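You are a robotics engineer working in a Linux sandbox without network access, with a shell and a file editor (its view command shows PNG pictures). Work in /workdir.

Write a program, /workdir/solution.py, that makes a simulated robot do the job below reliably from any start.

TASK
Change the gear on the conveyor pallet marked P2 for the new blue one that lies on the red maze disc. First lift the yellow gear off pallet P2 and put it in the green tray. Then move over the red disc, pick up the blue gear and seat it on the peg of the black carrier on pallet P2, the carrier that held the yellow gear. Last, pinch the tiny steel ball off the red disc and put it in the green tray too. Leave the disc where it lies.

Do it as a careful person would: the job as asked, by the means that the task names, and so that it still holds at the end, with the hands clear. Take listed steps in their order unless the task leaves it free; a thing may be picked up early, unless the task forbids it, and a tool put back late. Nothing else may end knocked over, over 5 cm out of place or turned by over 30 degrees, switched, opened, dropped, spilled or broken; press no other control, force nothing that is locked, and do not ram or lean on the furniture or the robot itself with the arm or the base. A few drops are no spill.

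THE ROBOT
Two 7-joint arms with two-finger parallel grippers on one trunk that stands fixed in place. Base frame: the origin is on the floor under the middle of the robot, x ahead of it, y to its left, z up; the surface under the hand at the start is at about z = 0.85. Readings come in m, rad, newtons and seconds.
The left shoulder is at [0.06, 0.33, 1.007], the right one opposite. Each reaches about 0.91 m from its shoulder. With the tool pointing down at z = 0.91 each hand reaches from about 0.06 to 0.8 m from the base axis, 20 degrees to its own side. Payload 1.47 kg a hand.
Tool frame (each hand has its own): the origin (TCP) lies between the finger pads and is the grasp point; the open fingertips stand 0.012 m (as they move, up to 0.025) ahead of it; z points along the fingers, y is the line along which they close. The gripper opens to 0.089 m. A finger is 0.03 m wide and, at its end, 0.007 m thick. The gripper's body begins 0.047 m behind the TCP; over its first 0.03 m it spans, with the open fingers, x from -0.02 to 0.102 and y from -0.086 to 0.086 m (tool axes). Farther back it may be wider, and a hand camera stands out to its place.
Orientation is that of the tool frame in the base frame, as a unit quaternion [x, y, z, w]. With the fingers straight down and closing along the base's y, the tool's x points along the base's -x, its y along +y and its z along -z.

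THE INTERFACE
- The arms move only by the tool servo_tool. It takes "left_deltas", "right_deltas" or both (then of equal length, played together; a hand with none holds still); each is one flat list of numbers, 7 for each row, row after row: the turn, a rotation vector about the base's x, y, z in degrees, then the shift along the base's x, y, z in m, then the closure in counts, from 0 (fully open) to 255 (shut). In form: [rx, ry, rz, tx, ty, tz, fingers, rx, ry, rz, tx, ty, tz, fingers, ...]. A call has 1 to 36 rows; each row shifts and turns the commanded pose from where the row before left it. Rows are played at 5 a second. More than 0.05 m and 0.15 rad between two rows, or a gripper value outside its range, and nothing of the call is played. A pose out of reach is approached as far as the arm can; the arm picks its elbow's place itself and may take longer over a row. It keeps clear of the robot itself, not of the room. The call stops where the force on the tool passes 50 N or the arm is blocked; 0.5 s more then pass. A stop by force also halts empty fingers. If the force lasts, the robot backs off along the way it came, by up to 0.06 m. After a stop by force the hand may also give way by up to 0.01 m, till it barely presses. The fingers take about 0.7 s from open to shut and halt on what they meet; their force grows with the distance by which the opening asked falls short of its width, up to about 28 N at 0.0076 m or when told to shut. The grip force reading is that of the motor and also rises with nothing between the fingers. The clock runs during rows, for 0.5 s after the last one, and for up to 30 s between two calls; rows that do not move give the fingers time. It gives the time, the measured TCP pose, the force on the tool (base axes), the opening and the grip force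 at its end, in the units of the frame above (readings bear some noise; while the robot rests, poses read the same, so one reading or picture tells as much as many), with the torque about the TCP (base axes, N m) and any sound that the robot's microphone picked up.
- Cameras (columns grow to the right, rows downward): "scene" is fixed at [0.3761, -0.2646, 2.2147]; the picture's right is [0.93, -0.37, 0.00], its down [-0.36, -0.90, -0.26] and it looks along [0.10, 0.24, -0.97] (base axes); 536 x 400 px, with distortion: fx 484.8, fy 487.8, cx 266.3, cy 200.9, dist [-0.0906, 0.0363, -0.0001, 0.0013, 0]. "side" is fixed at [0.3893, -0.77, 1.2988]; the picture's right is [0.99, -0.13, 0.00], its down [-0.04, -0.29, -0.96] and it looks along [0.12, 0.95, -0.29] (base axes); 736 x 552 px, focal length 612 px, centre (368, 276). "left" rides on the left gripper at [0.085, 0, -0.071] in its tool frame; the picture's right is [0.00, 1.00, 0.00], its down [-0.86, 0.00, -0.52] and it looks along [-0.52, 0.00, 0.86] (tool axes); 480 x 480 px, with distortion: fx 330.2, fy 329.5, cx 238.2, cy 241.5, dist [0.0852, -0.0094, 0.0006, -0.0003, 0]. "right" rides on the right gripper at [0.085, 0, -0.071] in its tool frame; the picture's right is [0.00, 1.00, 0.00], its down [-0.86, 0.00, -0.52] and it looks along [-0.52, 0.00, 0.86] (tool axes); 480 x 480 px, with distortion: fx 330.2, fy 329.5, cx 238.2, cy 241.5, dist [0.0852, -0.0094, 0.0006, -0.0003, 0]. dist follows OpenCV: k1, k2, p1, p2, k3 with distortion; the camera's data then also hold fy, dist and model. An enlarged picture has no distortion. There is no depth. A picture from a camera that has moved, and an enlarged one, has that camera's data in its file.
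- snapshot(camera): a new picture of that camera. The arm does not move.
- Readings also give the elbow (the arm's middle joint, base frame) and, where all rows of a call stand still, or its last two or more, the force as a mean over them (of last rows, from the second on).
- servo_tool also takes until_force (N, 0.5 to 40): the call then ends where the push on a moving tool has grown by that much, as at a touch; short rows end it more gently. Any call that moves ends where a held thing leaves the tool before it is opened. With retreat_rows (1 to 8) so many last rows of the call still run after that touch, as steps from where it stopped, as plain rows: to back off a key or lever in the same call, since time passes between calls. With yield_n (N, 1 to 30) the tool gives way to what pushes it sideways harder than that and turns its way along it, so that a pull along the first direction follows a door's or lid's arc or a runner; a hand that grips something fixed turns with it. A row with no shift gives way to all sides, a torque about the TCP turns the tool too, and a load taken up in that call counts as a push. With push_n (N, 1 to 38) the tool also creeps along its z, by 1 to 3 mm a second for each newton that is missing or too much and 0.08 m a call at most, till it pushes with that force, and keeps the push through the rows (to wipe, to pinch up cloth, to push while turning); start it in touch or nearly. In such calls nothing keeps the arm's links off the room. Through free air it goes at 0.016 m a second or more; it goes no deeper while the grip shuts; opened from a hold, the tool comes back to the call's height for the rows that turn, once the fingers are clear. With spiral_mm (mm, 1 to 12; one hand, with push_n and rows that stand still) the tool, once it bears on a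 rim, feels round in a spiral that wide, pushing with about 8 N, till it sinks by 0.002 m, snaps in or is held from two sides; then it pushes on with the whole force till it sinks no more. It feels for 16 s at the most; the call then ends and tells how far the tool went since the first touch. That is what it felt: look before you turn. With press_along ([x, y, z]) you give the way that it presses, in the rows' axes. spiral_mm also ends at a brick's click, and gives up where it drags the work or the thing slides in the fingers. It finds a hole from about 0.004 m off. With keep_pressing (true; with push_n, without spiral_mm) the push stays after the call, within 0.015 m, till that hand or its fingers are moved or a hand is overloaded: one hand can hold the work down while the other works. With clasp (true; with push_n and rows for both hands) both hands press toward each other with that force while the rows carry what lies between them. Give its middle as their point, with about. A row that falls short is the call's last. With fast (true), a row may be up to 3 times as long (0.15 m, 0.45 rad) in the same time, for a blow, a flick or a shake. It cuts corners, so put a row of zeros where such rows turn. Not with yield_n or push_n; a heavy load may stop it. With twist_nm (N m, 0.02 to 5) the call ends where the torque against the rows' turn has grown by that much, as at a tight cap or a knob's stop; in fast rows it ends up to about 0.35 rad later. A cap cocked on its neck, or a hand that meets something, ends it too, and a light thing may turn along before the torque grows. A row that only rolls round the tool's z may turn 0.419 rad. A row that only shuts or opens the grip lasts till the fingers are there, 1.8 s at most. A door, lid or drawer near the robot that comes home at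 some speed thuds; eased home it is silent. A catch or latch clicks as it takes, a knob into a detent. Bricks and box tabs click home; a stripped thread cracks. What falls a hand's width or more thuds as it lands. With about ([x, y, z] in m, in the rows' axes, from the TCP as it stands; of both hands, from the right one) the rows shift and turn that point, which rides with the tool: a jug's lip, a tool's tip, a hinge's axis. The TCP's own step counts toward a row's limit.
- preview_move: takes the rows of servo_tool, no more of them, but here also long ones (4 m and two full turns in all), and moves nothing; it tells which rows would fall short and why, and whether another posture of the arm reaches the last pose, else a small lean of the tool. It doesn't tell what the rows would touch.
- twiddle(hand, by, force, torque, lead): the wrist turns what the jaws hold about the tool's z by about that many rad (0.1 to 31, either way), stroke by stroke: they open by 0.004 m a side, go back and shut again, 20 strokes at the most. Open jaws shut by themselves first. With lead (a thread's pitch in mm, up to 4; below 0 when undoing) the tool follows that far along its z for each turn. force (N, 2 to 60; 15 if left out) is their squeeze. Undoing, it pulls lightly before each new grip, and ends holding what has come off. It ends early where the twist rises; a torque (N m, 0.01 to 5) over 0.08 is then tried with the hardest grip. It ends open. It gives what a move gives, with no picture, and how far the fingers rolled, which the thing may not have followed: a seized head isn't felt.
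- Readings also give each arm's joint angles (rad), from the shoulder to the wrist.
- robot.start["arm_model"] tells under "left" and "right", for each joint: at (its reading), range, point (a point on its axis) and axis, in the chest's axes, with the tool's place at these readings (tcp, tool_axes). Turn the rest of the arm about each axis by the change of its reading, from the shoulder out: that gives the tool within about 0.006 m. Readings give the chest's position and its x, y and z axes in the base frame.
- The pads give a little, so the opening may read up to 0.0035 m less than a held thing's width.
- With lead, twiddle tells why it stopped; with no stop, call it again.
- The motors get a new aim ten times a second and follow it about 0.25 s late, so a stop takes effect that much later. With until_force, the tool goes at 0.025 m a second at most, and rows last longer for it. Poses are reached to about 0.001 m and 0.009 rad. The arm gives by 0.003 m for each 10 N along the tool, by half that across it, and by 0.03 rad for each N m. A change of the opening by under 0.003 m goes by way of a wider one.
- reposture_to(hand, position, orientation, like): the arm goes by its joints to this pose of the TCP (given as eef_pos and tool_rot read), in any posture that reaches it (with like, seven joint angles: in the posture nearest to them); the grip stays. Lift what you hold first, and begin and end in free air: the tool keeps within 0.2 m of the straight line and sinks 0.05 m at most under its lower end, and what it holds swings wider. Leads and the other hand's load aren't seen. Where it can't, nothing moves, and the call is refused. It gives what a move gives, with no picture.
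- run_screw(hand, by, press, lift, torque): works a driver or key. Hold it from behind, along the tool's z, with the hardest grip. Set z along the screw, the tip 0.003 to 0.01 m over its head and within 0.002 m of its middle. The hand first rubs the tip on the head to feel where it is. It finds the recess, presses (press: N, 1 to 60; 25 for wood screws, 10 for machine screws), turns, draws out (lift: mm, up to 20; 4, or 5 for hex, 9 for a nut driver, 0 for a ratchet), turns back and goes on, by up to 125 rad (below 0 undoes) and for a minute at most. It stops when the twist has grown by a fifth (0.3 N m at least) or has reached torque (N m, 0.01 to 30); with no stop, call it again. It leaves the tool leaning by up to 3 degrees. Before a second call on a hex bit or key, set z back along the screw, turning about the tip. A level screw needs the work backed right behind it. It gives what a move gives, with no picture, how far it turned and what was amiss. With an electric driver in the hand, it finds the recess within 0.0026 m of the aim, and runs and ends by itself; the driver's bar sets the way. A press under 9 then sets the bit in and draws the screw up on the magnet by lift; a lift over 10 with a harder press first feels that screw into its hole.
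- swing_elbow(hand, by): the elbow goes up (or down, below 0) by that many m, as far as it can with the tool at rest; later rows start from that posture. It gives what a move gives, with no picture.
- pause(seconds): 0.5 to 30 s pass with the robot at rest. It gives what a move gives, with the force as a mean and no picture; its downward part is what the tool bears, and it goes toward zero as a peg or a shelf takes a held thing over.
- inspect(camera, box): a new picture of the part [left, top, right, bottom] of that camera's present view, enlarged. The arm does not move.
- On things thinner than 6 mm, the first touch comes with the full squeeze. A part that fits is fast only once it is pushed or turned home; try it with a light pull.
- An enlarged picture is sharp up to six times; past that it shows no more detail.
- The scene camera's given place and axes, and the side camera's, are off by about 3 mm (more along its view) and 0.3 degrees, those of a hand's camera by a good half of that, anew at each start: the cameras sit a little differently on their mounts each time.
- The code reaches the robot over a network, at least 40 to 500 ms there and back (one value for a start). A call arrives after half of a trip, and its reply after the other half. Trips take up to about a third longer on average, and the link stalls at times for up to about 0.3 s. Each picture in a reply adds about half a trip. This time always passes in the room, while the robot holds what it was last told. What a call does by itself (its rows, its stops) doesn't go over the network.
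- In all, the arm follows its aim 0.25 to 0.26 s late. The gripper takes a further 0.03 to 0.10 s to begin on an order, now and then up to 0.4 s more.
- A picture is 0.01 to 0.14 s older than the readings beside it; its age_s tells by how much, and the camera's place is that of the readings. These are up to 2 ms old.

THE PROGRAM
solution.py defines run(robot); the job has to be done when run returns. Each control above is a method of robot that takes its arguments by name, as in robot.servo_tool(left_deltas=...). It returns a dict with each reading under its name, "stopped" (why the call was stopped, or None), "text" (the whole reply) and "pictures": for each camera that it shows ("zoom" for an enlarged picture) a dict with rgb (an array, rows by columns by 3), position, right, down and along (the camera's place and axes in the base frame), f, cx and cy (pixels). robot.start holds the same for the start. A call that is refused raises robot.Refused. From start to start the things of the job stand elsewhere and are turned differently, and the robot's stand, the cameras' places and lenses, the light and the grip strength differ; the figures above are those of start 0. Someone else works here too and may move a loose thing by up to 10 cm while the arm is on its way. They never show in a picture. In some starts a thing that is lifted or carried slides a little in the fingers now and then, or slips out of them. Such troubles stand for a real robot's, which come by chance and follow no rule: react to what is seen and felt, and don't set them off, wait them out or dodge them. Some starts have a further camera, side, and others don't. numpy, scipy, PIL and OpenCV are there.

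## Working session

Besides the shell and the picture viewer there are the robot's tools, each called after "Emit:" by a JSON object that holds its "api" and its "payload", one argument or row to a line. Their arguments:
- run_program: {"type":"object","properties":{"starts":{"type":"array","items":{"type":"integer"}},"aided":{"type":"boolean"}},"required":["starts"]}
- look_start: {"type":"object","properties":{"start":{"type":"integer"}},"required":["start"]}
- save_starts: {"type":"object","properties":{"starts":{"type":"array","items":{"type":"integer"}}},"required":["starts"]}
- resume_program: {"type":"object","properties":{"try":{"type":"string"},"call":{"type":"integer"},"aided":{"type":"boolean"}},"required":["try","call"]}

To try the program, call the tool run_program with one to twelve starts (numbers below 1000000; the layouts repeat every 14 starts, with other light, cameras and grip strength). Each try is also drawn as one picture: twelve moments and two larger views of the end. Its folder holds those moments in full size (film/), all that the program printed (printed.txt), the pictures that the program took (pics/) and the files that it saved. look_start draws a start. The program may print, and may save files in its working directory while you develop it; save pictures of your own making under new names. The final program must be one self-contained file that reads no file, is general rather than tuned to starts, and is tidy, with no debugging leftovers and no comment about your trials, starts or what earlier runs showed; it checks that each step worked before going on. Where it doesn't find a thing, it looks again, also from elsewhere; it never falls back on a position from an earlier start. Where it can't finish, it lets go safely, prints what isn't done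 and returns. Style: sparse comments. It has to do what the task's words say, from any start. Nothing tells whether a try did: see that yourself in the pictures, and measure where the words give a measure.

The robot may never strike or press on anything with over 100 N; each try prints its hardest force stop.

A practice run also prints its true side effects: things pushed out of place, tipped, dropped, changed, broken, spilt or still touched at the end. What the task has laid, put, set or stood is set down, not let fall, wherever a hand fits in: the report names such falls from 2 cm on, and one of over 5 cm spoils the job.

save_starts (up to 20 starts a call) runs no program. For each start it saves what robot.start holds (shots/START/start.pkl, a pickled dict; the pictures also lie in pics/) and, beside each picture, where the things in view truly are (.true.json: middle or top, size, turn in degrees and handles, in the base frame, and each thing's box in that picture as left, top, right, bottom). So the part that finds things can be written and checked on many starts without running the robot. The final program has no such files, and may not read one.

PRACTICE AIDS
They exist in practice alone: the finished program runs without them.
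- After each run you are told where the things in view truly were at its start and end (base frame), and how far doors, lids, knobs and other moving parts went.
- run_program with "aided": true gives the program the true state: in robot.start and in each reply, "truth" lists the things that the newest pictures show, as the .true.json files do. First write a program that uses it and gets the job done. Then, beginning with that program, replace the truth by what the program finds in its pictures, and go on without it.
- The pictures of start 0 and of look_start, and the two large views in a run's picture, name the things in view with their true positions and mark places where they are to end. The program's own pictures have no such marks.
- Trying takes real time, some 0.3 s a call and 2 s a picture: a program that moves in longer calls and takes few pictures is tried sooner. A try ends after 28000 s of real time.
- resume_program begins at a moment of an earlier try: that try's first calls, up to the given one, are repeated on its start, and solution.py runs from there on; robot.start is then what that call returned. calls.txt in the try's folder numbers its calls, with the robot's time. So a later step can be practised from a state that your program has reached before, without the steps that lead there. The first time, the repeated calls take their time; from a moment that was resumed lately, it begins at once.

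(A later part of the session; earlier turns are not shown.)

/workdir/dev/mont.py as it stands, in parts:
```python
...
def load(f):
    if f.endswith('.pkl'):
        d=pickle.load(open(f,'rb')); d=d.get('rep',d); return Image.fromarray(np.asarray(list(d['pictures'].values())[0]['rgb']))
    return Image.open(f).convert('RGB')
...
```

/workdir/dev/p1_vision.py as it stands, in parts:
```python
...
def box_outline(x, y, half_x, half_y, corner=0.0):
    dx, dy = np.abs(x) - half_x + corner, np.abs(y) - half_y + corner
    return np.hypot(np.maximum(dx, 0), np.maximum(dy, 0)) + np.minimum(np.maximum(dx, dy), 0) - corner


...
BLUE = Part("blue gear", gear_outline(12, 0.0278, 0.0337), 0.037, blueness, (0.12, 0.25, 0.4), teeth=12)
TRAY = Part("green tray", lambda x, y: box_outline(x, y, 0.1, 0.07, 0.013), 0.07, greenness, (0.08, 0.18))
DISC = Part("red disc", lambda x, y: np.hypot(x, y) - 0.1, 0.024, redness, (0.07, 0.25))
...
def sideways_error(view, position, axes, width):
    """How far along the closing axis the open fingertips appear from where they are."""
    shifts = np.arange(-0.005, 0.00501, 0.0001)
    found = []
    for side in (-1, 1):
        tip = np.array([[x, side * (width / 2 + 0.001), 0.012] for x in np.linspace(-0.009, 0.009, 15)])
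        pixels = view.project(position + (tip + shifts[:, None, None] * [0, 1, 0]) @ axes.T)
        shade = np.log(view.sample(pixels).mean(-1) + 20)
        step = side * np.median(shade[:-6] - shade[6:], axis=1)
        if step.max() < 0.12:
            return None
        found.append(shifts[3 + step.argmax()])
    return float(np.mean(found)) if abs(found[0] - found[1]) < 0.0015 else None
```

```bash
cd /workdir && cat dev/lib0.py && cat dev/t_scene.py dev/t_hand.py dev/t_side.py dev/mont.py && cat solution.py | tail -80
```

```text
import numpy as np, cv2, pickle
from scipy.spatial.transform import Rotation as Rot
SH={'left':np.array([.06,.33,1.007]),'right':np.array([.06,-.33,1.007])}
def wrap(a): return (a+180)%360-180
def tool_rot(az, tilt):
    a=np.radians(az); t=np.radians(tilt)
    h=np.array([np.cos(a),np.sin(a),0]); up=np.array([0,0,1.])
    z=h*np.sin(t)-up*np.cos(t); x=h*np.cos(t)+up*np.sin(t)
    return np.column_stack([x,np.cross(z,x),z])
def bearing(h,p): return np.degrees(np.arctan2(p[1]-SH[h][1],p[0]-SH[h][0]))
class B:
    def __init__(s,robot):
        s.r=robot; s.last=robot.start; s.grip={'left':0,'right':0}; s.n=0
    def pos(s,h): return np.array(s.last[h+'_eef_pos'])
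    def R(s,h): return Rot.from_quat(s.last[h+'_tool_rot']).as_matrix()
    def angles(s,h):
        R=s.R(h); az=np.degrees(np.arctan2(R[0,1],-R[1,1])); b=bearing(h,s.pos(h))
        return b+wrap(az-b), np.degrees(np.arctan2(R[2,0],-R[2,2]))
    def rows(s,h,p,az,tilt,step=0.04,ang=7.5):
        p0=s.pos(h); a0,t0=s.angles(h); d=np.array(p)-p0
        n=int(max(1,np.ceil(np.linalg.norm(d)/step),np.ceil(np.hypot(az-a0,tilt-t0)/ang)))
        R=s.R(h); rows=[]
        for i in range(1,n+1):
            Rn=tool_rot(a0+(az-a0)*i/n,t0+(tilt-t0)*i/n)
            rows.append(list(np.degrees(Rot.from_matrix(Rn@R.T).as_rotvec()))+list(d/n)+[s.grip[h]]); R=Rn
        return rows
    def play(s,h,rows,**k):
        for i in range(0,len(rows),36):
            s.last=s.r.servo_tool(**{h+'_deltas':[float(v) for r in rows[i:i+36] for v in r]},**k)
            ex={k:v for k,v in s.last.items() if not k.startswith(('left_','right_','chest','time_s','text','pictures','truth','right joints allow','left joints allow')) and v}
            if ex: print('   NOTE',ex)
            if s.last['stopped']: break
        return s.last
    def move(s,h,p,az=None,tilt=None,step=0.04,**k):
        a0,t0=s.angles(h); az=a0 if az is None else az; tilt=t0 if tilt is None else tilt
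        s.play(h,s.rows(h,p,az,tilt,step),**k); R=tool_rot(az,tilt)
        print(h,np.round(p,4),'err',np.round(s.pos(h)-p,4),np.round(np.degrees(Rot.from_matrix(s.R(h)@R.T).as_rotvec()),2),s.last[h+'_joint angles'],'F',s.last[h+'_force'],'w',s.last[h+'_gripper_width'],'t',s.last['time_s'])
    def fingers(s,h,c):
        s.grip[h]=c; s.play(h,[[0]*6+[c]]*1); print('grip',c,s.last[h+'_gripper_width'],s.last[h+'_grasp_force'],s.pos(h),s.last[h+'_force'])
    def save(s,name,rep):
        pickle.dump({'rep':rep,'last':{k:v for k,v in s.last.items() if k!='pictures'}},open(name+'.pkl','wb'))
    def snap(s,cam,name):
        rep=s.r.snapshot(camera=cam); s.save(name,rep); return rep
    def zoom(s,cam,box,name):
        rep=s.r.inspect(camera=cam,box=[int(np.clip(b,0,480 if cam in ('left','right') else 999)) for b in box]); s.save(name,rep); return rep
def proj(pic,P):
    d=np.array(P)-pic['position']; z=d@pic['along']; x=d@pic['right']/z; y=d@pic['down']/z
    if 'dist' in pic:
        k1,k2,p1,p2,k3=pic['dist']; r2=x*x+y*y; g=1+k1*r2+k2*r2**2+k3*r2**3
        x,y=x*g+2*p1*x*y+p2*(r2+2*x*x),y*g+p1*(r2+2*y*y)+2*p2*x*y
    return np.array([pic['f']*x+pic['cx'],pic.get('fy',pic['f'])*y+pic['cy']]).T
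def truth(rep): return {t['name']:t for t in rep['truth']}
import sys,pickle,json,glob,time
exec(open('dev/p1_vision.py').read())
for s in map(int,sys.argv[1:]):
    d=pickle.load(open(f'shots/{s}/start.pkl','rb')); T={}
    for f in glob.glob(f'shots/{s}/pics/*.true.json'):
        for t in json.load(open(f))['things']: T[t['name']]=t
    v=View(d['pictures']['scene']); t0=time.time(); out=f'{s:3d}'
    B=np.array(T['12-tooth gear']['centre'])
    for part,lo,hi,tr in ((YELLOW,1.028,1.028,T['9-tooth gear']['centre']),(BLUE,.89,.89,B),(TRAY,.885,.885,T['good tray']['top'][:2]+[.885]),(DISC,.862,.862,B+[-.02,0,-.03])):
        th=detect(part,v,lo,hi,near=[.45,0.05],within=.6)
        out+=' | '+('None' if th is None else f'{np.round((th.centre-tr)*1e3).astype(int)} {th.support:.2f}'+(f" {wrap(th.yaw-T['good tray']['yaw'],180):.0f}" if part is TRAY else ''))
    e=[]
    for h in('left','right'):
        x=sideways_error(View(d['pictures'][h]),np.array(d[h+'_eef_pos']),Rotation.from_quat(d[h+'_tool_rot']).as_matrix(),d[h+'_gripper_width']); e.append(x and round(x*1e3,1))
    print(out,e,f'{time.time()-t0:.1f}s')
import sys,pickle,json,glob,time
exec(open('dev/p1_vision.py').read())
tiles=[]
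def draw(v,th):
    im=np.clip(v.rgb,0,255).astype(np.uint8).copy()
    if th is not None:
        c=v.silhouette(th.part,th.centre,th.axes).astype(int); im[c[::2,1],c[::2,0]]=(255,0,255)
    tiles.append(im)
N={YELLOW:'9-tooth gear',BLUE:'12-tooth gear',TRAY:'passed-parts tray',DISC:'maze disc',CARRIER:'carrier'}
for f,part,mode in (('003_start3/y',YELLOW,0),('004_start0/y0',YELLOW,0),('004_start0/y1',YELLOW,0),('004_start0/y4',YELLOW,1),('004_start0/y7',YELLOW,1),('004_start0/y10',YELLOW,0),
   ('003_start3/g',BLUE,0),('005_start0/b0',BLUE,0),('005_start0/b1',BLUE,1),('005_start0/b4',BLUE,1),('005_start0/b7',BLUE,0),
   ('004_start0/y6',TRAY,0),('004_start0/y7',TRAY,1),('004_start0/y10',TRAY,0),('005_start0/c6',TRAY,1),('003_start3/g',DISC,0),('005_start0/b0',DISC,0),('004_start0/y5',CARRIER,1)):
    d=pickle.load(open(f'runs/{f}.pkl','rb')); rep=d.get('rep',d); v=View(rep['pictures']['right']); T={t['name']:t for t in rep['truth']}[N[part]]
    c=np.array(T.get('centre',T.get('top'))); t0=time.time()
    if part is CARRIER: c[2]-=.0025
    if mode==0:
        th=detect(part,v,*((.86,1.04) if part.teeth else (c[2],c[2])))
    else: th=refine(part,v,c+[.004,-.003,0.003*bool(part.teeth)],yawed(T['yaw']+3),range(6) if part.teeth else (0,1,5))
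    e=''
    if 'last' in d and d['last']['right_gripper_width']>.088:
        L=d['last']; e=sideways_error(v,np.array(L['right_eef_pos']),Rotation.from_quat(L['right_tool_rot']).as_matrix(),L['right_gripper_width'])
    print(f,part.name,None if th is None else (np.round((th.centre-c)*1e3,1).tolist(),round(wrap(th.yaw-T['yaw'],360/(part.teeth or 2)),1),'lean',round(th.lean,1),round(th.support,2)),e,f'{time.time()-t0:.1f}s')
    if part is YELLOW and mode==0 and th.centre[2]>1: print('    dir',carrier_direction(v,th.centre-[0,0,.0185]))
    draw(v,th)
cv2.imwrite('pics/a.png',cv2.resize(np.vstack([np.hstack(tiles[i:i+6]) for i in range(0,18,6)]),None,fx=.75,fy=.75,interpolation=cv2.INTER_AREA)[...,::-1])
import sys,pickle,json,glob,time
exec(open('dev/p1_vision.py').read())
def se(view, position, axes, width):
    shifts = np.arange(-0.005, 0.00501, 0.0001)
    found = []
    for side in (-1, 1):
        tip = np.array([[x, side * (width / 2 + 0.001), 0.012] for x in np.linspace(-0.009, 0.009, 15)])
        pixels = view.project(position + (tip + shifts[:, None, None] * [0, 1, 0]) @ axes.T)
        shade = np.log(view.sample(pixels).mean(-1) + 20)
        step = side * np.median(shade[:-6] - shade[6:], axis=1)
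        found.append((round(float(shifts[3 + step.argmax()]*1e3),1),round(float(step.max()),2)))
    return found
for f in ('004_start0/y0','004_start0/y1','004_start0/y10','005_start0/b0','003_start3/y','003_start3/g'):
    d=pickle.load(open(f'runs/{f}.pkl','rb')); L=d['last']
    print(f,se(View(d['rep']['pictures']['right']),np.array(L['right_eef_pos']),Rotation.from_quat(L['right_tool_rot']).as_matrix(),L['right_gripper_width']))
for s in range(12):
    L=pickle.load(open(f'shots/{s}/start.pkl','rb'))
    print(s,[se(View(L['pictures'][h]),np.array(L[h+'_eef_pos']),Rotation.from_quat(L[h+'_tool_rot']).as_matrix(),L[h+'_gripper_width']) for h in('left','right')])
import sys,pickle
from PIL import Image
import numpy as np
def load(f):
    if f.endswith('.pkl'):
        d=pickle.load(open(f,'rb')); d=d.get('rep',d); return Image.fromarray(np.asarray(list(d['pictures'].values())[0]['rgb']))
    return Image.open(f).convert('RGB')
out,n,sc=sys.argv[1],int(sys.argv[2]),float(sys.argv[3])
ims=[load(f) for f in sys.argv[4:]]
ims=[i.resize((int(i.size[0]*sc),int(i.size[1]*sc)),Image.LANCZOS) for i in ims]
w=max(i.size[0] for i in ims);h=max(i.size[1] for i in ims)
M=Image.new('RGB',(w*n,h*((len(ims)+n-1)//n)))
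for k,i in enumerate(ims): M.paste(i,((k%n)*w,(k//n)*h))
M.save(out)
import numpy as np, cv2, pickle
from scipy.spatial.transform import Rotation as Rot
SH={'left':np.array([.06,.33,1.007]),'right':np.array([.06,-.33,1.007])}
def wrap(a): return (a+180)%360-180
def tool_rot(az, tilt):
    a=np.radians(az); t=np.radians(tilt)
    h=np.array([np.cos(a),np.sin(a),0]); up=np.array([0,0,1.])
    z=h*np.sin(t)-up*np.cos(t); x=h*np.cos(t)+up*np.sin(t)
    return np.column_stack([x,np.cross(z,x),z])
def bearing(h,p): return np.degrees(np.arctan2(p[1]-SH[h][1],p[0]-SH[h][0]))
class B:
    def __init__(s,robot):
        s.r=robot; s.last=robot.start; s.grip={'left':0,'right':0}; s.n=0
    def pos(s,h): return np.array(s.last[h+'_eef_pos'])
    def R(s,h): return Rot.from_quat(s.last[h+'_tool_rot']).as_matrix()
    def angles(s,h):
        R=s.R(h); az=np.degrees(np.arctan2(R[0,1],-R[1,1])); b=bearing(h,s.pos(h))
        return b+wrap(az-b), np.degrees(np.arctan2(R[2,0],-R[2,2]))
    def rows(s,h,p,az,tilt,step=0.04,ang=7.5):
        p0=s.pos(h); a0,t0=s.angles(h); d=np.array(p)-p0
        n=int(max(1,np.ceil(np.linalg.norm(d)/step),np.ceil(np.hypot(az-a0,tilt-t0)/ang)))
        R=s.R(h); rows=[]
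        for i in range(1,n+1):
            Rn=tool_rot(a0+(az-a0)*i/n,t0+(tilt-t0)*i/n)
            rows.append(list(np.degrees(Rot.from_matrix(Rn@R.T).as_rotvec()))+list(d/n)+[s.grip[h]]); R=Rn
        return rows
    def play(s,h,rows,**k):
        for i in range(0,len(rows),36):
            s.last=s.r.servo_tool(**{h+'_deltas':[float(v) for r in rows[i:i+36] for v in r]},**k)
            ex={k:v for k,v in s.last.items() if not k.startswith(('left_','right_','chest','time_s','text','pictures','truth','right joints allow','left joints allow')) and v}
            if ex: print('   NOTE',ex)
            if s.last['stopped']: break
        return s.last
    def move(s,h,p,az=None,tilt=None,step=0.04,**k):
        a0,t0=s.angles(h); az=a0 if az is None else az; tilt=t0 if tilt is None else tilt
        s.play(h,s.rows(h,p,az,tilt,step),**k); R=tool_rot(az,tilt)
        print(h,np.round(p,4),'err',np.round(s.pos(h)-p,4),np.round(np.degrees(Rot.from_matrix(s.R(h)@R.T).as_rotvec()),2),s.last[h+'_joint angles'],'F',s.last[h+'_force'],'w',s.last[h+'_gripper_width'],'t',s.last['time_s'])
    def fingers(s,h,c):
        s.grip[h]=c; s.play(h,[[0]*6+[c]]*1); print('grip',c,s.last[h+'_gripper_width'],s.last[h+'_grasp_force'],s.pos(h),s.last[h+'_force'])
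    def save(s,name,rep):
        pickle.dump({'rep':rep,'last':{k:v for k,v in s.last.items() if k!='pictures'}},open(name+'.pkl','wb'))
    def snap(s,cam,name):
        rep=s.r.snapshot(camera=cam); s.save(name,rep); return rep
    def zoom(s,cam,box,name):
        rep=s.r.inspect(camera=cam,box=[int(np.clip(b,0,480 if cam in ('left','right') else 999)) for b in box]); s.save(name,rep); return rep
def proj(pic,P):
    d=np.array(P)-pic['position']; z=d@pic['along']; x=d@pic['right']/z; y=d@pic['down']/z
    if 'dist' in pic:
        k1,k2,p1,p2,k3=pic['dist']; r2=x*x+y*y; g=1+k1*r2+k2*r2**2+k3*r2**3
        x,y=x*g+2*p1*x*y+p2*(r2+2*x*x),y*g+p1*(r2+2*y*y)+2*p2*x*y
    return np.array([pic['f']*x+pic['cx'],pic.get('fy',pic['f'])*y+pic['cy']]).T
def truth(rep): return {t['name']:t for t in rep['truth']}
def run(robot):
    b=B(robot); h='right'; b.grip[h]=255
    def tr(n):
        rep=b.snap(h,n); T=truth(rep); print('   ',n,[(k,T[k]['centre'],T[k]['tilt']) for k in('12-tooth gear','gear carrier') if k in T]); return T
    p0=b.pos(h); cmd=p0.copy(); print(p0,b.angles(h))
    for d,n in (([0,0,.03],2),([-.1,0,0],3),([0,.1,0],3),([.1,-.1,0],4),([0,0,-.03],3),([.001,0,0],1),([0,.001,0],1),([-.001,0,0],1),([0,-.001,0],1)):
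        d=np.array(d,float); cmd+=d
        b.play(h,[[0,0,0,*(d/n),255]]*n); e0=b.pos(h)-cmd
        b.play(h,[[0,0,0,0,0,0,255]]*2); e1=b.pos(h)-cmd
        b.last=b.r.pause(seconds=2); e2=b.pos(h)-cmd
        print(d,(e0*1e3).round(1),(e1*1e3).round(1),(e2*1e3).round(1))
    T=tr('s0'); off=b.pos(h)-np.array(T['12-tooth gear']['centre'])
    P=np.array([0.7325,-0.143,1.0265])
    for dx in (0.001,0.002,0.003,0.004):
        b.move(h,P+off+[dx,0,0.026]); b.move(h,P+off+[dx,0,0.026])
        b.move(h,P+off+[dx,0,-0.004],step=0.003,until_force=5); tr('s1')
        if b.pos(h)[2]-off[2]>1.035:
            b.play(h,[[0,0,0,0,0,0,255]]*3,push_n=6,spiral_mm=5,press_along=[0,0,-1]); print(b.pos(h)-off,b.last['time_s']); T=tr('s2')
        b.move(h,b.pos(h)+[0,0,0.03],step=0.005); T=tr('s3'); off=b.pos(h)-np.array(T['12-tooth gear']['centre'])
```

View /workdir/start0/pics/000_scene.png

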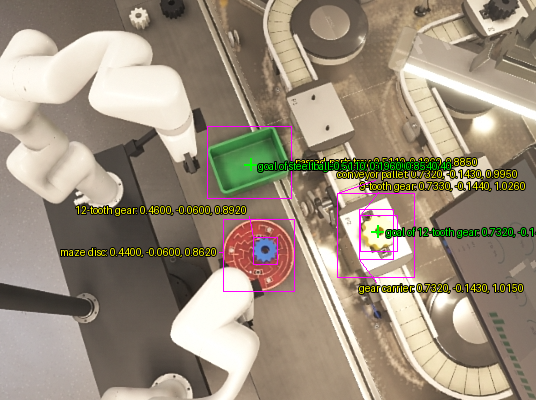

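```bash
cd /workdir && cat summ.py && python3 - <<'E'
import json,glob,numpy as np,pickle
for s in range(14):
    T={}
    for f in glob.glob(f'shots/{s}/pics/*.true.json'):
        for t in json.load(open(f))['things']: T[t['name']]=t
    d=pickle.load(open(f'shots/{s}/start.pkl','rb'))
    print(s,'Y',T['9-tooth gear']['centre'],T['9-tooth gear']['yaw'],'B',T['12-tooth gear']['centre'],T['12-tooth gear']['yaw'],'tray',T['good tray']['top'],T['good tray']['yaw'],'ball',T.get('steel ball',{}).get('centre'),'side' in d['pictures'], 'L',np.round(d['left_eef_pos'],2),'R',np.round(d['right_eef_pos'],2))
print(T.keys()); 
for k,v in T.items(): print(v)
E
```

```text
import json,pickle,glob,sys,os
import numpy as np
ss=[int(a) for a in sys.argv[1:]] or range(14)
for s in ss:
    d=pickle.load(open(f'shots/{s}/start.pkl','rb'))
    T={}
    for f in glob.glob(f'shots/{s}/pics/*.true.json'):
        for t in json.load(open(f))['things']: T[t['name']]=t
    print('==',s,list(d['pictures']),'L',d['left_eef_pos'],d['left_tool_rot'],'R',d['right_eef_pos'],d['right_tool_rot'],d['chest position'], 'scene',d['pictures']['scene']['position'], d['pictures']['side']['position'] if 'side' in d['pictures'] else None)
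    for n,t in T.items():
        if 'finger' in n or n=='good tray': continue
        print('   ',n,t.get('centre',t.get('top')),t.get('size'),t.get('yaw'),t.get('tilt'),t.get('foot_top_z'))
0 Y [0.733, -0.144, 1.026] -73.0 B [0.46, -0.06, 0.892] -90.0 tray [0.511, 0.196, 0.854] 179.0 ball [0.402, -0.098, 0.878] True L [0.36 0.15 1.25] R [ 0.35 -0.18  1.16]
1 Y [0.733, -0.194, 1.026] -73.0 B [0.46, -0.11, 0.892] -90.0 tray [0.536, 0.146, 0.854] 18.0 ball [0.38, -0.087, 0.878] True L [0.37 0.13 1.2 ] R [ 0.33 -0.2   1.17]
2 Y [0.733, -0.144, 1.026] -73.0 B [0.46, -0.06, 0.892] -90.0 tray [0.486, 0.235, 0.854] -30.0 ball [0.447, -0.115, 0.878] True L [0.34 0.2  1.21] R [ 0.36 -0.15  1.19]
3 Y [0.783, -0.094, 1.026] -73.0 B [0.51, -0.01, 0.892] -90.0 tray [0.471, 0.461, 0.854] 110.0 ball None True L [0.23 0.22 1.25] R [ 0.42 -0.51  1.2 ]
4 Y [0.733, -0.144, 1.026] -73.0 B [0.46, -0.06, 0.892] -90.0 tray [0.507, 0.442, 0.854] 83.0 ball [0.382, -0.022, 0.878] True L [0.32 0.23 1.2 ] R [ 0.41 -0.53  1.24]
5 Y [0.683, -0.194, 1.026] -73.0 B [0.41, -0.11, 0.892] -90.0 tray [0.346, 0.171, 0.854] -84.0 ball None True L [0.36 0.14 1.23] R [ 0.33 -0.63  1.19]
6 Y [0.783, -0.144, 1.026] -73.0 B [0.51, -0.06, 0.892] -90.0 tray [0.539, 0.287, 0.854] 86.0 ball [0.576, -0.074, 0.878] True L [0.35 0.18 1.2 ] R [ 0.46 -0.65  1.14]
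7 Y [0.783, -0.144, 1.026] -73.0 B [0.51, -0.06, 0.892] -90.0 tray [0.424, 0.345, 0.854] 83.0 ball [0.435, -0.102, 0.878] True L [0.35 0.18 1.19] R [ 0.37 -0.13  1.2 ]
8 Y [0.583, -0.194, 1.026] -73.0 B [0.31, -0.11, 0.892] -90.0 tray [0.249, 0.232, 0.854] 143.0 ball None True L [0.37 0.11 1.23] R [ 0.34 -0.61  1.2 ]
9 Y [0.583, -0.193, 1.026] -73.0 B [0.31, -0.11, 0.892] -90.0 tray [0.242, 0.245, 0.854] 151.0 ball [0.26, -0.167, 0.878] True L [0.31 0.09 1.26] R [ 0.35 -0.61  1.21]
10 Y [0.733, -0.144, 1.026] -73.0 B [0.46, -0.06, 0.892] -90.0 tray [0.513, 0.426, 0.854] 115.0 ball [0.427, 0.029, 0.878] True L [0.34 0.2  1.24] R [ 0.41 -0.53  1.21]
11 Y [0.733, -0.144, 1.026] -73.0 B [0.46, -0.06, 0.892] -90.0 tray [0.47, 0.267, 0.854] -6.0 ball [0.38, -0.003, 0.878] True L [0.33 0.21 1.18] R [ 0.38 -0.57  1.14]
12 Y [0.683, -0.144, 1.026] -73.0 B [0.41, -0.06, 0.892] -90.0 tray [0.395, 0.304, 0.854] -10.0 ball [0.475, -0.086, 0.878] True L [0.34 0.19 1.26] R [ 0.47 -0.64  1.16]
13 Y [0.683, -0.144, 1.026] -73.0 B [0.41, -0.06, 0.892] -90.0 tray [0.414, 0.268, 0.854] -78.0 ball [0.339, -0.036, 0.878] True L [0.35 0.18 1.26] R [ 0.47 -0.64  1.18]
dict_keys(['9-tooth gear', 'good tray', '12-tooth gear', 'carrier', 'steel ball', 'mode switch', 'loading stop switch', 'inspection stop switch', 'stop button', 'start button', 'speed dial', 'ring light switch', 'jog button', 'check button', 'reset button', 'main switch'])
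{'name': '9-tooth gear', 'centre': [0.683, -0.144, 1.026], 'size': [0.083, 0.084, 0.037], 'yaw': -73.0, 'tilt': 0, 'foot_top_z': [1.008, 1.045], 'box': [-9, 356, 23, 406]}
{'name': 'good tray', 'top': [0.414, 0.268, 0.854], 'size': [0.192, 0.132], 'yaw': -78.0}
{'name': '12-tooth gear', 'centre': [0.41, -0.06, 0.892], 'size': [0.068, 0.068, 0.037], 'yaw': -90.0, 'tilt': 0, 'foot_top_z': [0.874, 0.911], 'box': [22, 133, 91, 193]}
{'name': 'carrier', 'top': [0.682, -0.143, 1.008], 'size': [0.08, 0.06], 'yaw': -90.0}
{'name': 'steel ball', 'centre': [0.339, -0.036, 0.878], 'size': [0.008, 0.008, 0.008], 'yaw': 39.0, 'tilt': 0, 'foot_top_z': [0.874, 0.882], 'box': [63, 101, 70, 108]}
{'name': 'mode switch', 'centre': [0.378, -0.612, 0.924], 'handles': [[0.378, -0.612, 0.93]], 'moves': 'turns', 'axis': [0.0, 0.0, -1.0], 'pivot': [0.378, -0.612, 0.912], 'now': 0.0, 'shut_open': [0.0, 90.0]}
{'name': 'loading stop switch', 'centre': [0.378, -0.678, 0.924], 'handles': [[0.378, -0.678, 0.93]], 'moves': 'turns', 'axis': [0.0, 0.0, -1.0], 'pivot': [0.378, -0.678, 0.912], 'now': 0.0, 'shut_open': [0.0, 90.0]}
{'name': 'inspection stop switch', 'centre': [0.378, -0.744, 0.924], 'handles': [[0.378, -0.744, 0.93]], 'moves': 'turns', 'axis': [0.0, 0.0, -1.0], 'pivot': [0.378, -0.744, 0.912], 'now': 0.0, 'shut_open': [0.0, 90.0]}
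{'name': 'stop button', 'centre': [0.302, -0.663, 0.918], 'handles': [[0.302, -0.663, 0.924]], 'moves': 'slides', 'axis': [0.0, 0.0, -1.0], 'now': -0.0, 'shut_open': [0.0, 0.004]}
{'name': 'start button', 'centre': [0.302, -0.607, 0.918], 'handles': [[0.302, -0.607, 0.924]], 'moves': 'slides', 'axis': [0.0, 0.0, -1.0], 'now': -0.0, 'shut_open': [0.0, 0.004]}
{'name': 'speed dial', 'centre': [0.462, -0.832, 0.924], 'handles': [[0.462, -0.832, 0.93]], 'moves': 'turns', 'axis': [0.0, 0.0, -1.0], 'pivot': [0.462, -0.832, 0.912], 'now': 90.0, 'shut_open': [0.0, 180.0]}
{'name': 'ring light switch', 'centre': [0.378, -0.81, 0.924], 'handles': [[0.378, -0.81, 0.93]], 'moves': 'turns', 'axis': [0.0, 0.0, -1.0], 'pivot': [0.378, -0.81, 0.912], 'now': 0.0, 'shut_open': [0.0, 90.0]}
{'name': 'jog button', 'centre': [0.302, -0.719, 0.918], 'handles': [[0.302, -0.719, 0.924]], 'moves': 'slides', 'axis': [0.0, 0.0, -1.0], 'now': -0.0, 'shut_open': [0.0, 0.004]}
{'name': 'check button', 'centre': [0.302, -0.775, 0.918], 'handles': [[0.302, -0.775, 0.924]], 'moves': 'slides', 'axis': [0.0, 0.0, -1.0], 'now': -0.0, 'shut_open': [0.0, 0.004]}
{'name': 'reset button', 'centre': [0.302, -0.831, 0.918], 'handles': [[0.302, -0.831, 0.924]], 'moves': 'slides', 'axis': [0.0, 0.0, -1.0], 'now': -0.0, 'shut_open': [0.0, 0.004]}
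{'name': 'main switch', 'centre': [0.456, -0.92, 0.922], 'handles': [[0.456, -0.92, 0.93]], 'moves': 'turns', 'axis': [0.0, 0.0, -1.0], 'pivot': [0.456, -0.92, 0.912], 'now': 90.0, 'shut_open': [0.0, 90.0]}
```

```bash
cd /workdir && ls runs/*/ && python3 dev/mont.py pics/m.png 4 0.8 runs/004_start0/{y0,y1,y4,y5,y6,y7,y10}.pkl runs/005_start0/{b0,b1,b4,b7,c0,c1,c3,c6,c9}.pkl && cat runs/005_start0/printed.txt | cut -c1-220 | head -70
```

```text
runs/002_start3/:
calls.txt
film
film.png
pics
printed.txt
solution.py
y.pkl

runs/003_start3/:
calls.txt
f0.pkl
f100.pkl
f150.pkl
f200.pkl
f220.pkl
f240.pkl
f255.pkl
f50.pkl
film
film.png
g.pkl
gz.pkl
pics
printed.txt
s.pkl
sd.pkl
solution.py
y.pkl
yz.pkl

runs/004_start0/:
a.pkl
b.pkl
c.pkl
calls.txt
d.pkl
e.pkl
film
film.png
pics
printed.txt
sc.pkl
solution.py
y0.pkl
y1.pkl
y10.pkl
y2.pkl
y3.pkl
y4.pkl
y5.pkl
y6.pkl
y7.pkl
y8.pkl
y9.pkl

runs/005_start0/:
b0.pkl
b1.pkl
b2.pkl
b3.pkl
b4.pkl
b5.pkl
b6.pkl
b7.pkl
c0.pkl
c1.pkl
c10.pkl
c2.pkl
c3.pkl
c4.pkl
c5.pkl
c6.pkl
c7.pkl
c8.pkl
c9.pkl
calls.txt
film
film.png
pics
printed.txt
solution.py

runs/007_start0/:
calls.txt
film
film.png
pics
printed.txt
s0.pkl
s1.pkl
s3.pkl
solution.py
right [ 0.46  -0.06   1.002] err [-0.0012  0.0012 -0.0007] [ 0.36 -0.18 -0.16] [0.658, -0.232, -0.082, 2.321, 0.099, 0.672, -0.274] F [0.4, -0.3, -0.3] w 0.0891 t 50.2
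    b0 [('12-tooth gear', [0.46, -0.06, 0.892], 0), ('steel ball', [0.402, -0.098, 0.878], 0), ('gear carrier', [0.733, -0.143, 1.016], 0)]
right [ 0.46  -0.06   0.944] err [-0.0007 -0.0003  0.0008] [-0.52  0.32  0.06] [0.66, -0.152, -0.084, 2.41, 0.126, 0.513, -0.307] F [-0.6, 0.2, 0.8] w 0.0891 t 51.5
right [ 0.46  -0.06   0.904] err [ 0.0009 -0.0017 -0.001 ] [-0.1 -0.1  0. ] [0.668, -0.072, -0.087, 2.461, 0.18, 0.384, -0.36] F [0.1, -0.4, 0.2] w 0.0891 t 53.9
grip 255 0.0672 27.5 [ 0.4608 -0.0617  0.9034] [-0.5, -0.3, -0.1]
    b1 [('12-tooth gear', [0.461, -0.061, 0.892], 0), ('steel ball', [0.402, -0.098, 0.878], 0), ('gear carrier', [0.733, -0.143, 1.016], 0)]
right [ 0.46  -0.06   0.954] err [-0.0002 -0.0004  0.0003] [-0.1 -0.1 -0. ] [0.649, -0.168, -0.073, 2.395, 0.122, 0.543, -0.304] F [-0.4, -0.2, 0.1] w 0.0672 t 57.7
    b2 [('12-tooth gear', [0.461, -0.06, 0.943], 0), ('steel ball', [0.402, -0.098, 0.878], 0), ('gear carrier', [0.733, -0.143, 1.016], 0)]
right [ 0.51  -0.08   1.094] err [ 0.0003 -0.0005  0.0017] [0.21 0.03 0.06] [0.675, -0.164, -0.199, 1.972, 0.103, 0.967, -0.353] F [-0.4, 0.1, -1.5] w 0.0672 t 59.4
right [ 0.7368 -0.1427  1.0879] err [ 0.0016  0.0009 -0.0007] [0.27 0.06 0.01] [0.354, 0.621, -0.271, 0.963, 0.401, 1.274, -0.688] F [0.4, 0.4, 0.5] w 0.0672 t 61.3
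    b3 [('12-tooth gear', [0.739, -0.142, 1.075], 0), ('steel ball', [0.402, -0.098, 0.878], 0), ('gear carrier', [0.733, -0.143, 1.016], 0)]
right [ 0.7368 -0.1427  1.0629] err [-0.0003 -0.0002 -0.0001] [-0.03 -0.31  0.06] [0.377, 0.579, -0.272, 1.101, 0.396, 1.175, -0.712] F [-0.1, 0.0, -0.3] w 0.0672 t 62.7
    b4 [('12-tooth gear', [0.737, -0.143, 1.052], 0), ('steel ball', [0.402, -0.098, 0.878], 0), ('gear carrier', [0.733, -0.143, 1.016], 0)]
   NOTE {'stopped': "stopped in row 6 (right hand): the force on the tool changed by as much as was asked; the commanded pose now lies on the row's line, as far along as the tool got", 'stopped in row 6 (right hand)': "t
right [ 0.7368 -0.1427  1.0339] err [-0.0004 -0.001   0.0238] [ 0.15 -0.28 -0.08] [0.374, 0.574, -0.265, 1.126, 0.4, 1.154, -0.719] F [0.2, -1.1, 0.0] w 0.0672 t 64.9
    b5 [('12-tooth gear', [0.737, -0.143, 1.047], 1), ('steel ball', [0.402, -0.098, 0.878], 0), ('gear carrier', [0.733, -0.143, 1.015], 0)]
grip 30 0.078 0.1 [ 0.7359 -0.1432  1.0581] [0.2, -0.5, 0.3]
    b6 [('12-tooth gear', [0.731, -0.144, 1.026], 0), ('steel ball', [0.402, -0.098, 0.878], 0), ('gear carrier', [0.732, -0.143, 1.016], 0)]
right [ 0.7338 -0.1447  1.0979] err [ 0.0009  0.0004 -0.0007] [0.   0.15 0.01] [0.346, 0.611, -0.26, 0.946, 0.384, 1.299, -0.677] F [0.0, 0.8, 0.4] w 0.078 t 68.0
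    b7 [('12-tooth gear', [0.731, -0.144, 1.026], 0), ('steel ball', [0.402, -0.098, 0.878], 0), ('gear carrier', [0.732, -0.143, 1.016], 0)]
right [ 0.452 -0.098  1.078] err [-0.0009  0.0016 -0.0003] [ 0.01 -0.29 -0.11] [0.747, -0.26, -0.12, 2.059, -0.206, 1.131, 0.696] F [-0.1, -0.5, 1.1] w 0.078 t 70.7
right [ 0.402 -0.098  0.958] err [ 0.0003 -0.0011  0.0005] [0. 0. 0.] [0.749, -0.18, -0.148, 2.257, -0.03, 1.061, 0.618] F [0.2, 0.5, 0.5] w 0.078 t 72.1
grip 190 0.0227 0.0 [ 0.4023 -0.0992  0.9584] [-0.6, -0.2, 0.1]
    c0 [('12-tooth gear', [0.731, -0.144, 1.026], 0), ('steel ball', [0.402, -0.098, 0.878], 0), ('gear carrier', [0.732, -0.143, 1.016], 0)]
right [ 0.402 -0.098  0.918] err [ 0.     -0.0002 -0.0004] [ 0.    0.   -0.11] [0.744, -0.129, -0.145, 2.33, -0.023, 0.939, 0.614] F [0.0, 0.1, 0.5] w 0.0227 t 74.6
right [ 0.402 -0.098  0.918] err [0.0001 0.0004 0.0006] [0.   0.   0.11] [0.744, -0.127, -0.143, 2.327, -0.023, 0.942, 0.614] F [1.0, 0.6, -0.5] w 0.0227 t 75.5
    c1 [('12-tooth gear', [0.731, -0.144, 1.026], 0), ('steel ball', [0.402, -0.098, 0.878], 0), ('gear carrier', [0.732, -0.143, 1.016], 0)]
   NOTE {'stopped': "stopped in row 12 (right hand): the force on the tool changed by as much as was asked; the commanded pose now lies on the row's line, as far along as the tool got", 'stopped in row 12 (right hand)': 
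right [ 0.402 -0.098  0.893] err [ 0.0002 -0.0002  0.0059] [ 0.  0. -0.] [0.74, -0.098, -0.141, 2.358, -0.017, 0.881, 0.611] F [0.0, 0.0, 1.5] w 0.0227 t 78.6
    c2 [('12-tooth gear', [0.731, -0.144, 1.026], 0), ('steel ball', [0.402, -0.098, 0.878], 0), ('gear carrier', [0.732, -0.143, 1.016], 0)]
right [ 0.4022 -0.0982  0.8999] err [-0.0017 -0.0006  0.0001] [0. 0. 0.] [0.74, -0.105, -0.141, 2.361, -0.019, 0.883, 0.611] F [-0.9, -0.6, -0.6] w 0.0227 t 79.7
    c3 [('12-tooth gear', [0.731, -0.144, 1.026], 0), ('steel ball', [0.402, -0.098, 0.878], 0), ('gear carrier', [0.732, -0.143, 1.016], 0)]
grip 255 0.0077 28.3 [ 0.4006 -0.0988  0.8998] [-1.0, -0.2, -0.5]
    c4 [('12-tooth gear', [0.731, -0.144, 1.026], 0), ('steel ball', [0.402, -0.099, 0.878], 1), ('gear carrier', [0.732, -0.143, 1.016], 0)]
right [ 0.4006 -0.0988  0.9598] err [0.0019 0.0002 0.0002] [0. 0. 0.] [0.73, -0.18, -0.129, 2.253, -0.026, 1.066, 0.616] F [0.0, -0.4, -0.3] w 0.0077 t 83.0
    c5 [('12-tooth gear', [0.731, -0.144, 1.026], 0), ('steel ball', [0.404, -0.098, 0.938], 1), ('gear carrier', [0.732, -0.143, 1.016], 0)]
right [0.443 0.196 0.974] err [0.0008 0.     0.0019] [0. 0. 0.] [0.916, 0.677, 0.042, 1.058, -0.028, 1.407, 0.955] F [-0.4, 0.6, -0.8] w 0.0077 t 85.5
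    c6 [('12-tooth gear', [0.731, -0.144, 1.026], 0), ('steel ball', [0.445, 0.196, 0.953], 1), ('gear carrier', [0.732, -0.143, 1.016], 0)]
right [0.443 0.196 0.894] err [-0.0015 -0.0009  0.0018] [ 0.11 -0.11  0.  ] [0.913, 0.688, 0.044, 1.272, -0.03, 1.18, 0.958] F [-0.4, -0.6, 0.5] w 0.0077 t 87.0
   NOTE {'stopped': "stopped in row 9 (right hand): the force on the tool changed by as much as was asked; the commanded pose now lies on the row's line, as far along as the tool got", 'stopped in row 9 (right hand)': "t
right [0.443 0.196 0.869] err [-0.0008  0.001   0.011 ] [-0.    0.11 -0.  ] [0.942, 0.709, 0.002, 1.281, -0.002, 1.152, 0.944] F [-0.9, -0.4, 0.4] w 0.0077 t 89.4
    c7 [('12-tooth gear', [0.731, -0.144, 1.026], 0), ('steel ball', [0.443, 0.197, 0.858], 1)]
grip 200 0.0195 0.2 [0.4422 0.197  0.8799] [0.3, 0.2, 0.6]
    c8 [('12-tooth gear', [0.731, -0.144, 1.026], 0), ('steel ball', [0.443, 0.197, 0.858], 1)]
right [0.443 0.196 0.974] err [-0.0009  0.0002  0.0001] [0. 0. 0.] [0.939, 0.672, 0.005, 1.073, -0.003, 1.396, 0.944] F [-0.7, -0.3, 0.5] w 0.0195 t 93.5
    c9 [('12-tooth gear', [0.731, -0.144, 1.026], 0), ('steel ball', [0.443, 0.197, 0.858], 1), ('gear carrier', [0.732, -0.143, 1.016], 0)]
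    c10 [('12-tooth gear', [0.731, -0.144, 1.026], 0), ('steel ball', [0.443, 0.197, 0.858], 1), ('gear carrier', [0.732, -0.143, 1.016], 0)]
```

View /workdir/pics/m.png

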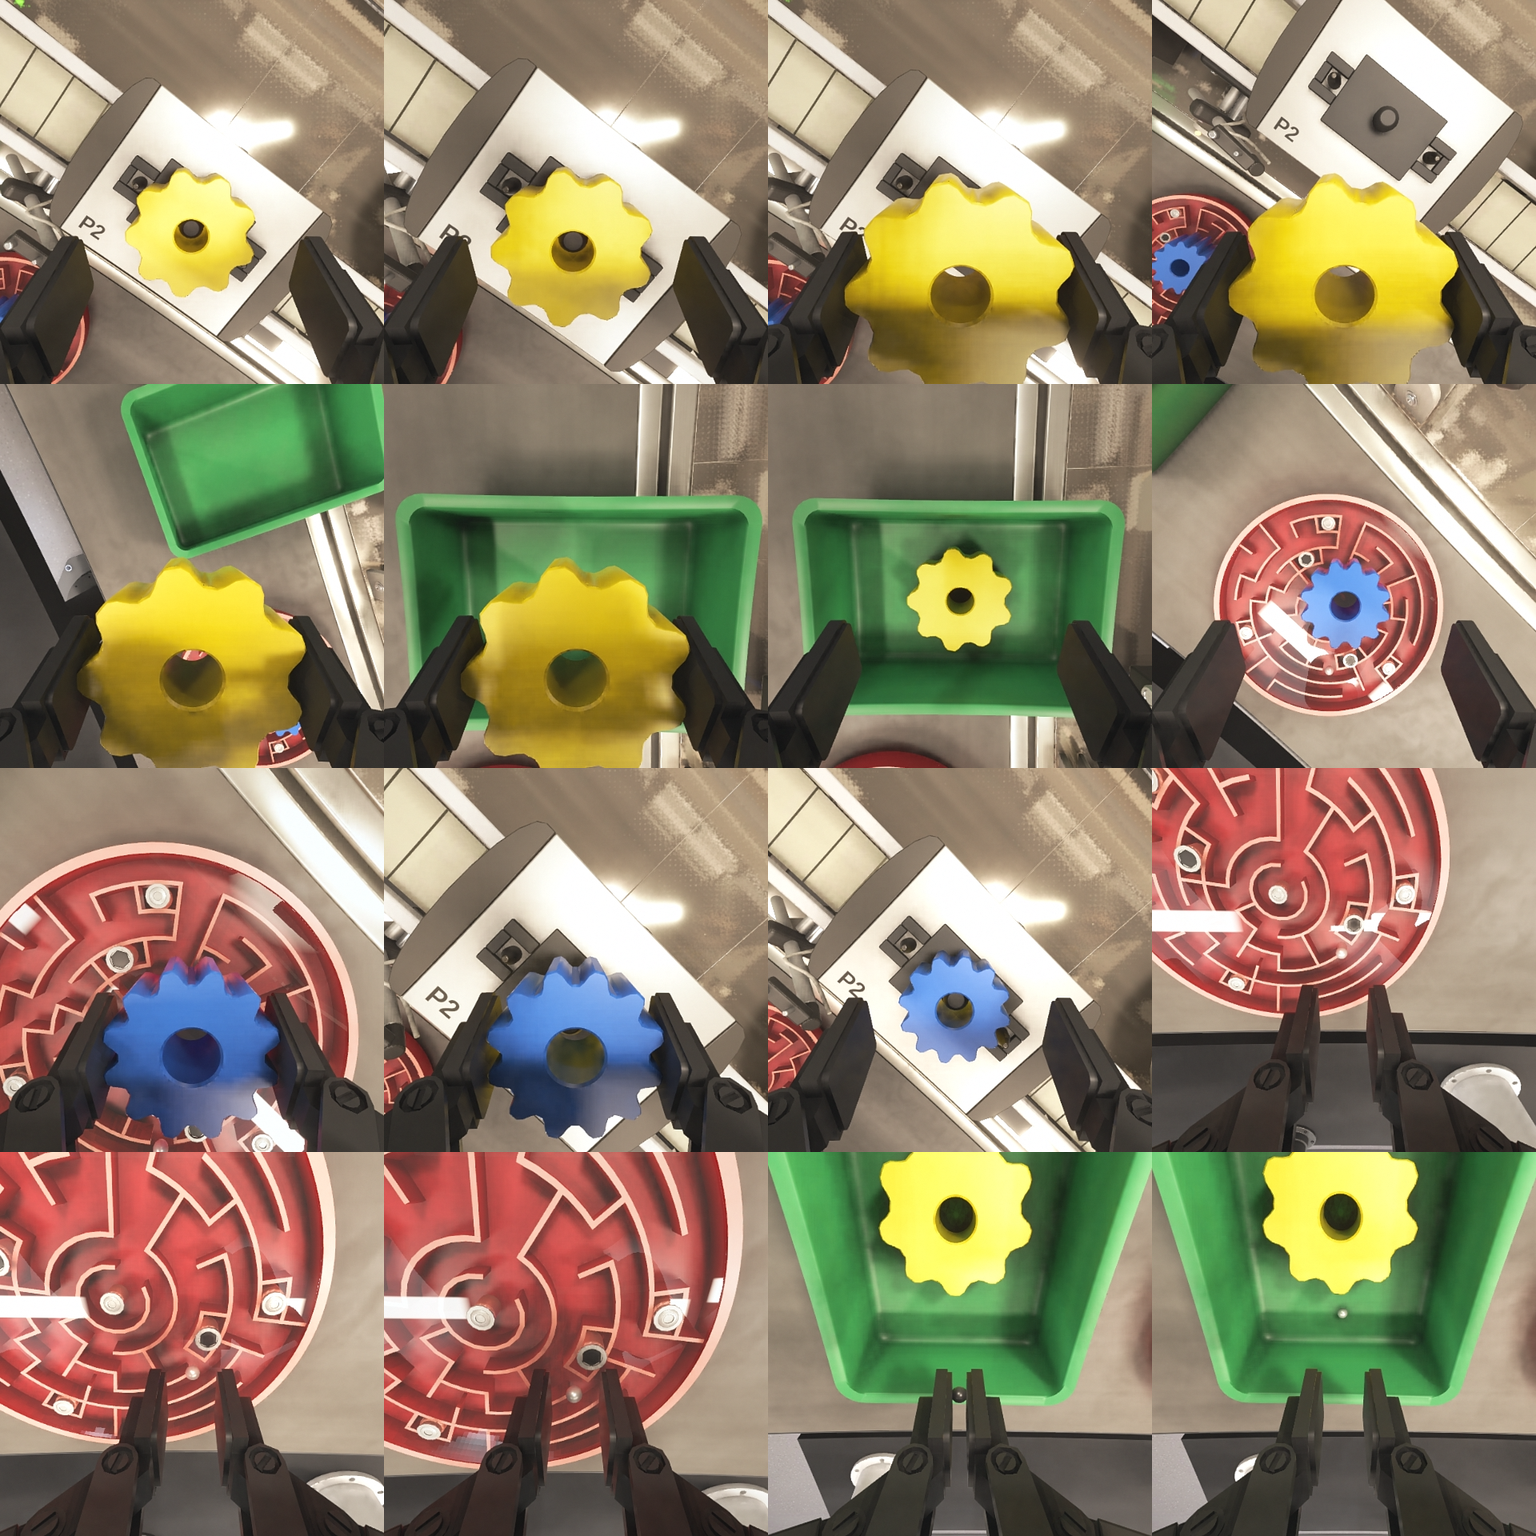

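```bash
cd /workdir && python3 - <<'E'
s=open('dev/p1_vision.py').read()
s=s.replace("box_outline(x, y, 0.1, 0.07, 0.013)","box_outline(x, y, 0.104, 0.074, 0.015)")
s=s.replace("abs(found[0] - found[1]) < 0.0015","abs(found[0] - found[1]) < 0.004")
open('dev/p1_vision.py','w').write(s)
E
python3 dev/t_hand.py; python3 dev/t_scene.py 0 1 2 3 4 5 6 7 8 9 10 11 12 13
```

```text
003_start3/y yellow gear ([-0.5, 0.4, 0.6], np.float64(0.1), 'lean', np.float64(0.0), np.float64(0.91)) 0.000750000000000015 0.5s
    dir -89.849348075521
004_start0/y0 yellow gear ([0.2, 1.2, -1.8], np.float64(-0.1), 'lean', np.float64(0.0), np.float64(0.93)) 0.00040000000000001406 0.6s
    dir 89.442987637908
004_start0/y1 yellow gear ([0.3, 1.2, -2.1], np.float64(-0.1), 'lean', np.float64(0.0), np.float64(0.98)) 5.000000000001314e-05 0.8s
    dir -89.73572146751967
004_start0/y4 yellow gear ([0.4, 1.2, -2.7], np.float64(-0.1), 'lean', np.float64(0.7), np.float64(0.8))  0.4s
004_start0/y7 yellow gear ([0.0, 0.6, -2.2], np.float64(-0.2), 'lean', np.float64(0.5), np.float64(0.75))  0.5s
004_start0/y10 yellow gear ([0.2, 0.4, -3.1], np.float64(-0.2), 'lean', np.float64(0.0), np.float64(0.83)) None 1.9s
003_start3/g blue gear ([-0.0, -0.1, 0.8], np.float64(0.1), 'lean', np.float64(0.0), np.float64(0.86)) 0.0006500000000000147 0.2s
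005_start0/b0 blue gear ([0.8, 0.4, -2.1], np.float64(-0.2), 'lean', np.float64(0.0), np.float64(0.8)) 0.0005500000000000145 0.3s
005_start0/b1 blue gear ([1.0, 0.5, -1.9], np.float64(-0.3), 'lean', np.float64(0.2), np.float64(0.73))  0.5s
005_start0/b4 blue gear ([1.0, 1.1, -2.5], np.float64(-0.5), 'lean', np.float64(0.2), np.float64(0.82))  0.4s
005_start0/b7 blue gear ([0.5, 0.6, -1.0], np.float64(0.3), 'lean', np.float64(0.0), np.float64(0.78))  0.3s
004_start0/y6 green tray ([0.9, 0.4, 0.0], np.float64(-0.4), 'lean', np.float64(0.0), np.float64(0.48))  0.1s
004_start0/y7 green tray ([2.0, 0.1, 0.0], np.float64(-0.4), 'lean', np.float64(0.0), np.float64(0.48))  0.1s
004_start0/y10 green tray ([1.8, 0.3, 0.0], np.float64(-0.4), 'lean', np.float64(0.0), np.float64(0.46)) None 0.2s
005_start0/c6 green tray ([1.9, 1.1, 0.0], np.float64(-0.5), 'lean', np.float64(0.0), np.float64(0.32))  0.2s
003_start3/g red disc ([-4.8, 0.8, 0.0], np.float64(-25.4), 'lean', np.float64(0.0), np.float64(0.27)) 0.0006500000000000147 0.2s
005_start0/b0 red disc ([20.7, 7.7, 0.0], np.float64(-41.8), 'lean', np.float64(0.0), np.float64(0.11)) 0.0005500000000000145 1.0s
004_start0/y5 carrier ([-0.4, 0.1, 0.0], np.float64(-0.1), 'lean', np.float64(0.0), np.float64(0.99))  0.3s
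  0 | [-10  -5   2] 0.66 | [-6  0 -2] 0.64 | [-7 -6  0] 0.58 -1 | [-10  -8   0] 0.45 [0.7, 0.6] 1.1s
  1 | [-1  1  2] 0.67 | [-1  5 -2] 0.71 | [-2 -1  0] 0.38 -0 | [-2  1  0] 0.44 [-0.0, -0.3] 0.9s
  2 | [-2  1  2] 0.75 | [-1  6 -2] 0.65 | [1 5 0] 0.39 0 | [-2  1  0] 0.52 [0.2, -0.2] 1.5s
  3 | [0 6 2] 0.40 | [15 -8 -2] 0.57 | [ 8 -1  0] 0.57 -0 | [10 -3  0] 0.62 [-0.1, -0.5] 1.7s
  4 | [ 4 13  2] 0.55 | [ 7 -5 -2] 0.55 | [ 8 14  0] 0.45 0 | [ 5 15  0] 0.40 [1.5, -0.2] 1.1s
  5 | [-35   1   2] 0.19 | [-4 10 -2] 0.79 | [-4 11  0] 0.65 -0 | [-4  7  0] 0.56 [-0.4, -1.9] 1.1s
  6 | [4 1 2] 0.64 | [ 6  7 -2] 0.67 | [14 -2  0] 0.51 -0 | [5 1 0] 0.62 [0.6, -0.5] 0.9s
  7 | [2 4 2] 0.60 | [ 8 -2 -2] 0.60 | [2 1 0] 0.32 0 | [5 1 0] 0.62 [-2.1, -0.9] 0.8s
  8 | [-8 -9  2] 0.51 | [-3 -8 -2] 0.58 | [ -9 -11   0] 0.29 6 | [ -8 -13   0] 0.40 [-1.9, 1.8] 1.9s
  9 | [-1 -1  2] 0.63 | [ 0  4 -2] 0.72 | [1 4 0] 0.37 0 | [-1  0  0] 0.53 [-3.1, 1.3] 1.0s
 10 | [-1  4  2] 0.64 | [ 0  6 -2] 0.68 | [ 4 11  0] 0.30 -5 | [1 5 0] 0.56 [-0.3, 0.7] 1.5s
 11 | [-13   3   2] 0.31 | [ 0 12 -2] 0.58 | [-4  8  0] 0.43 0 | [-10   4   0] 0.45 [-1.5, -1.3] 1.1s
 12 | [-3  9  2] 0.70 | [-1 11 -2] 0.78 | [-2 11  0] 0.35 0 | [-3  9  0] 0.42 [-0.4, -0.3] 1.2s
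 13 | [-7 -2  2] 0.71 | [-7 -3 -2] 0.89 | [-9 10  0] 0.38 0 | [-8 -3  0] 0.49 [-0.9, -0.8] 0.8s
```

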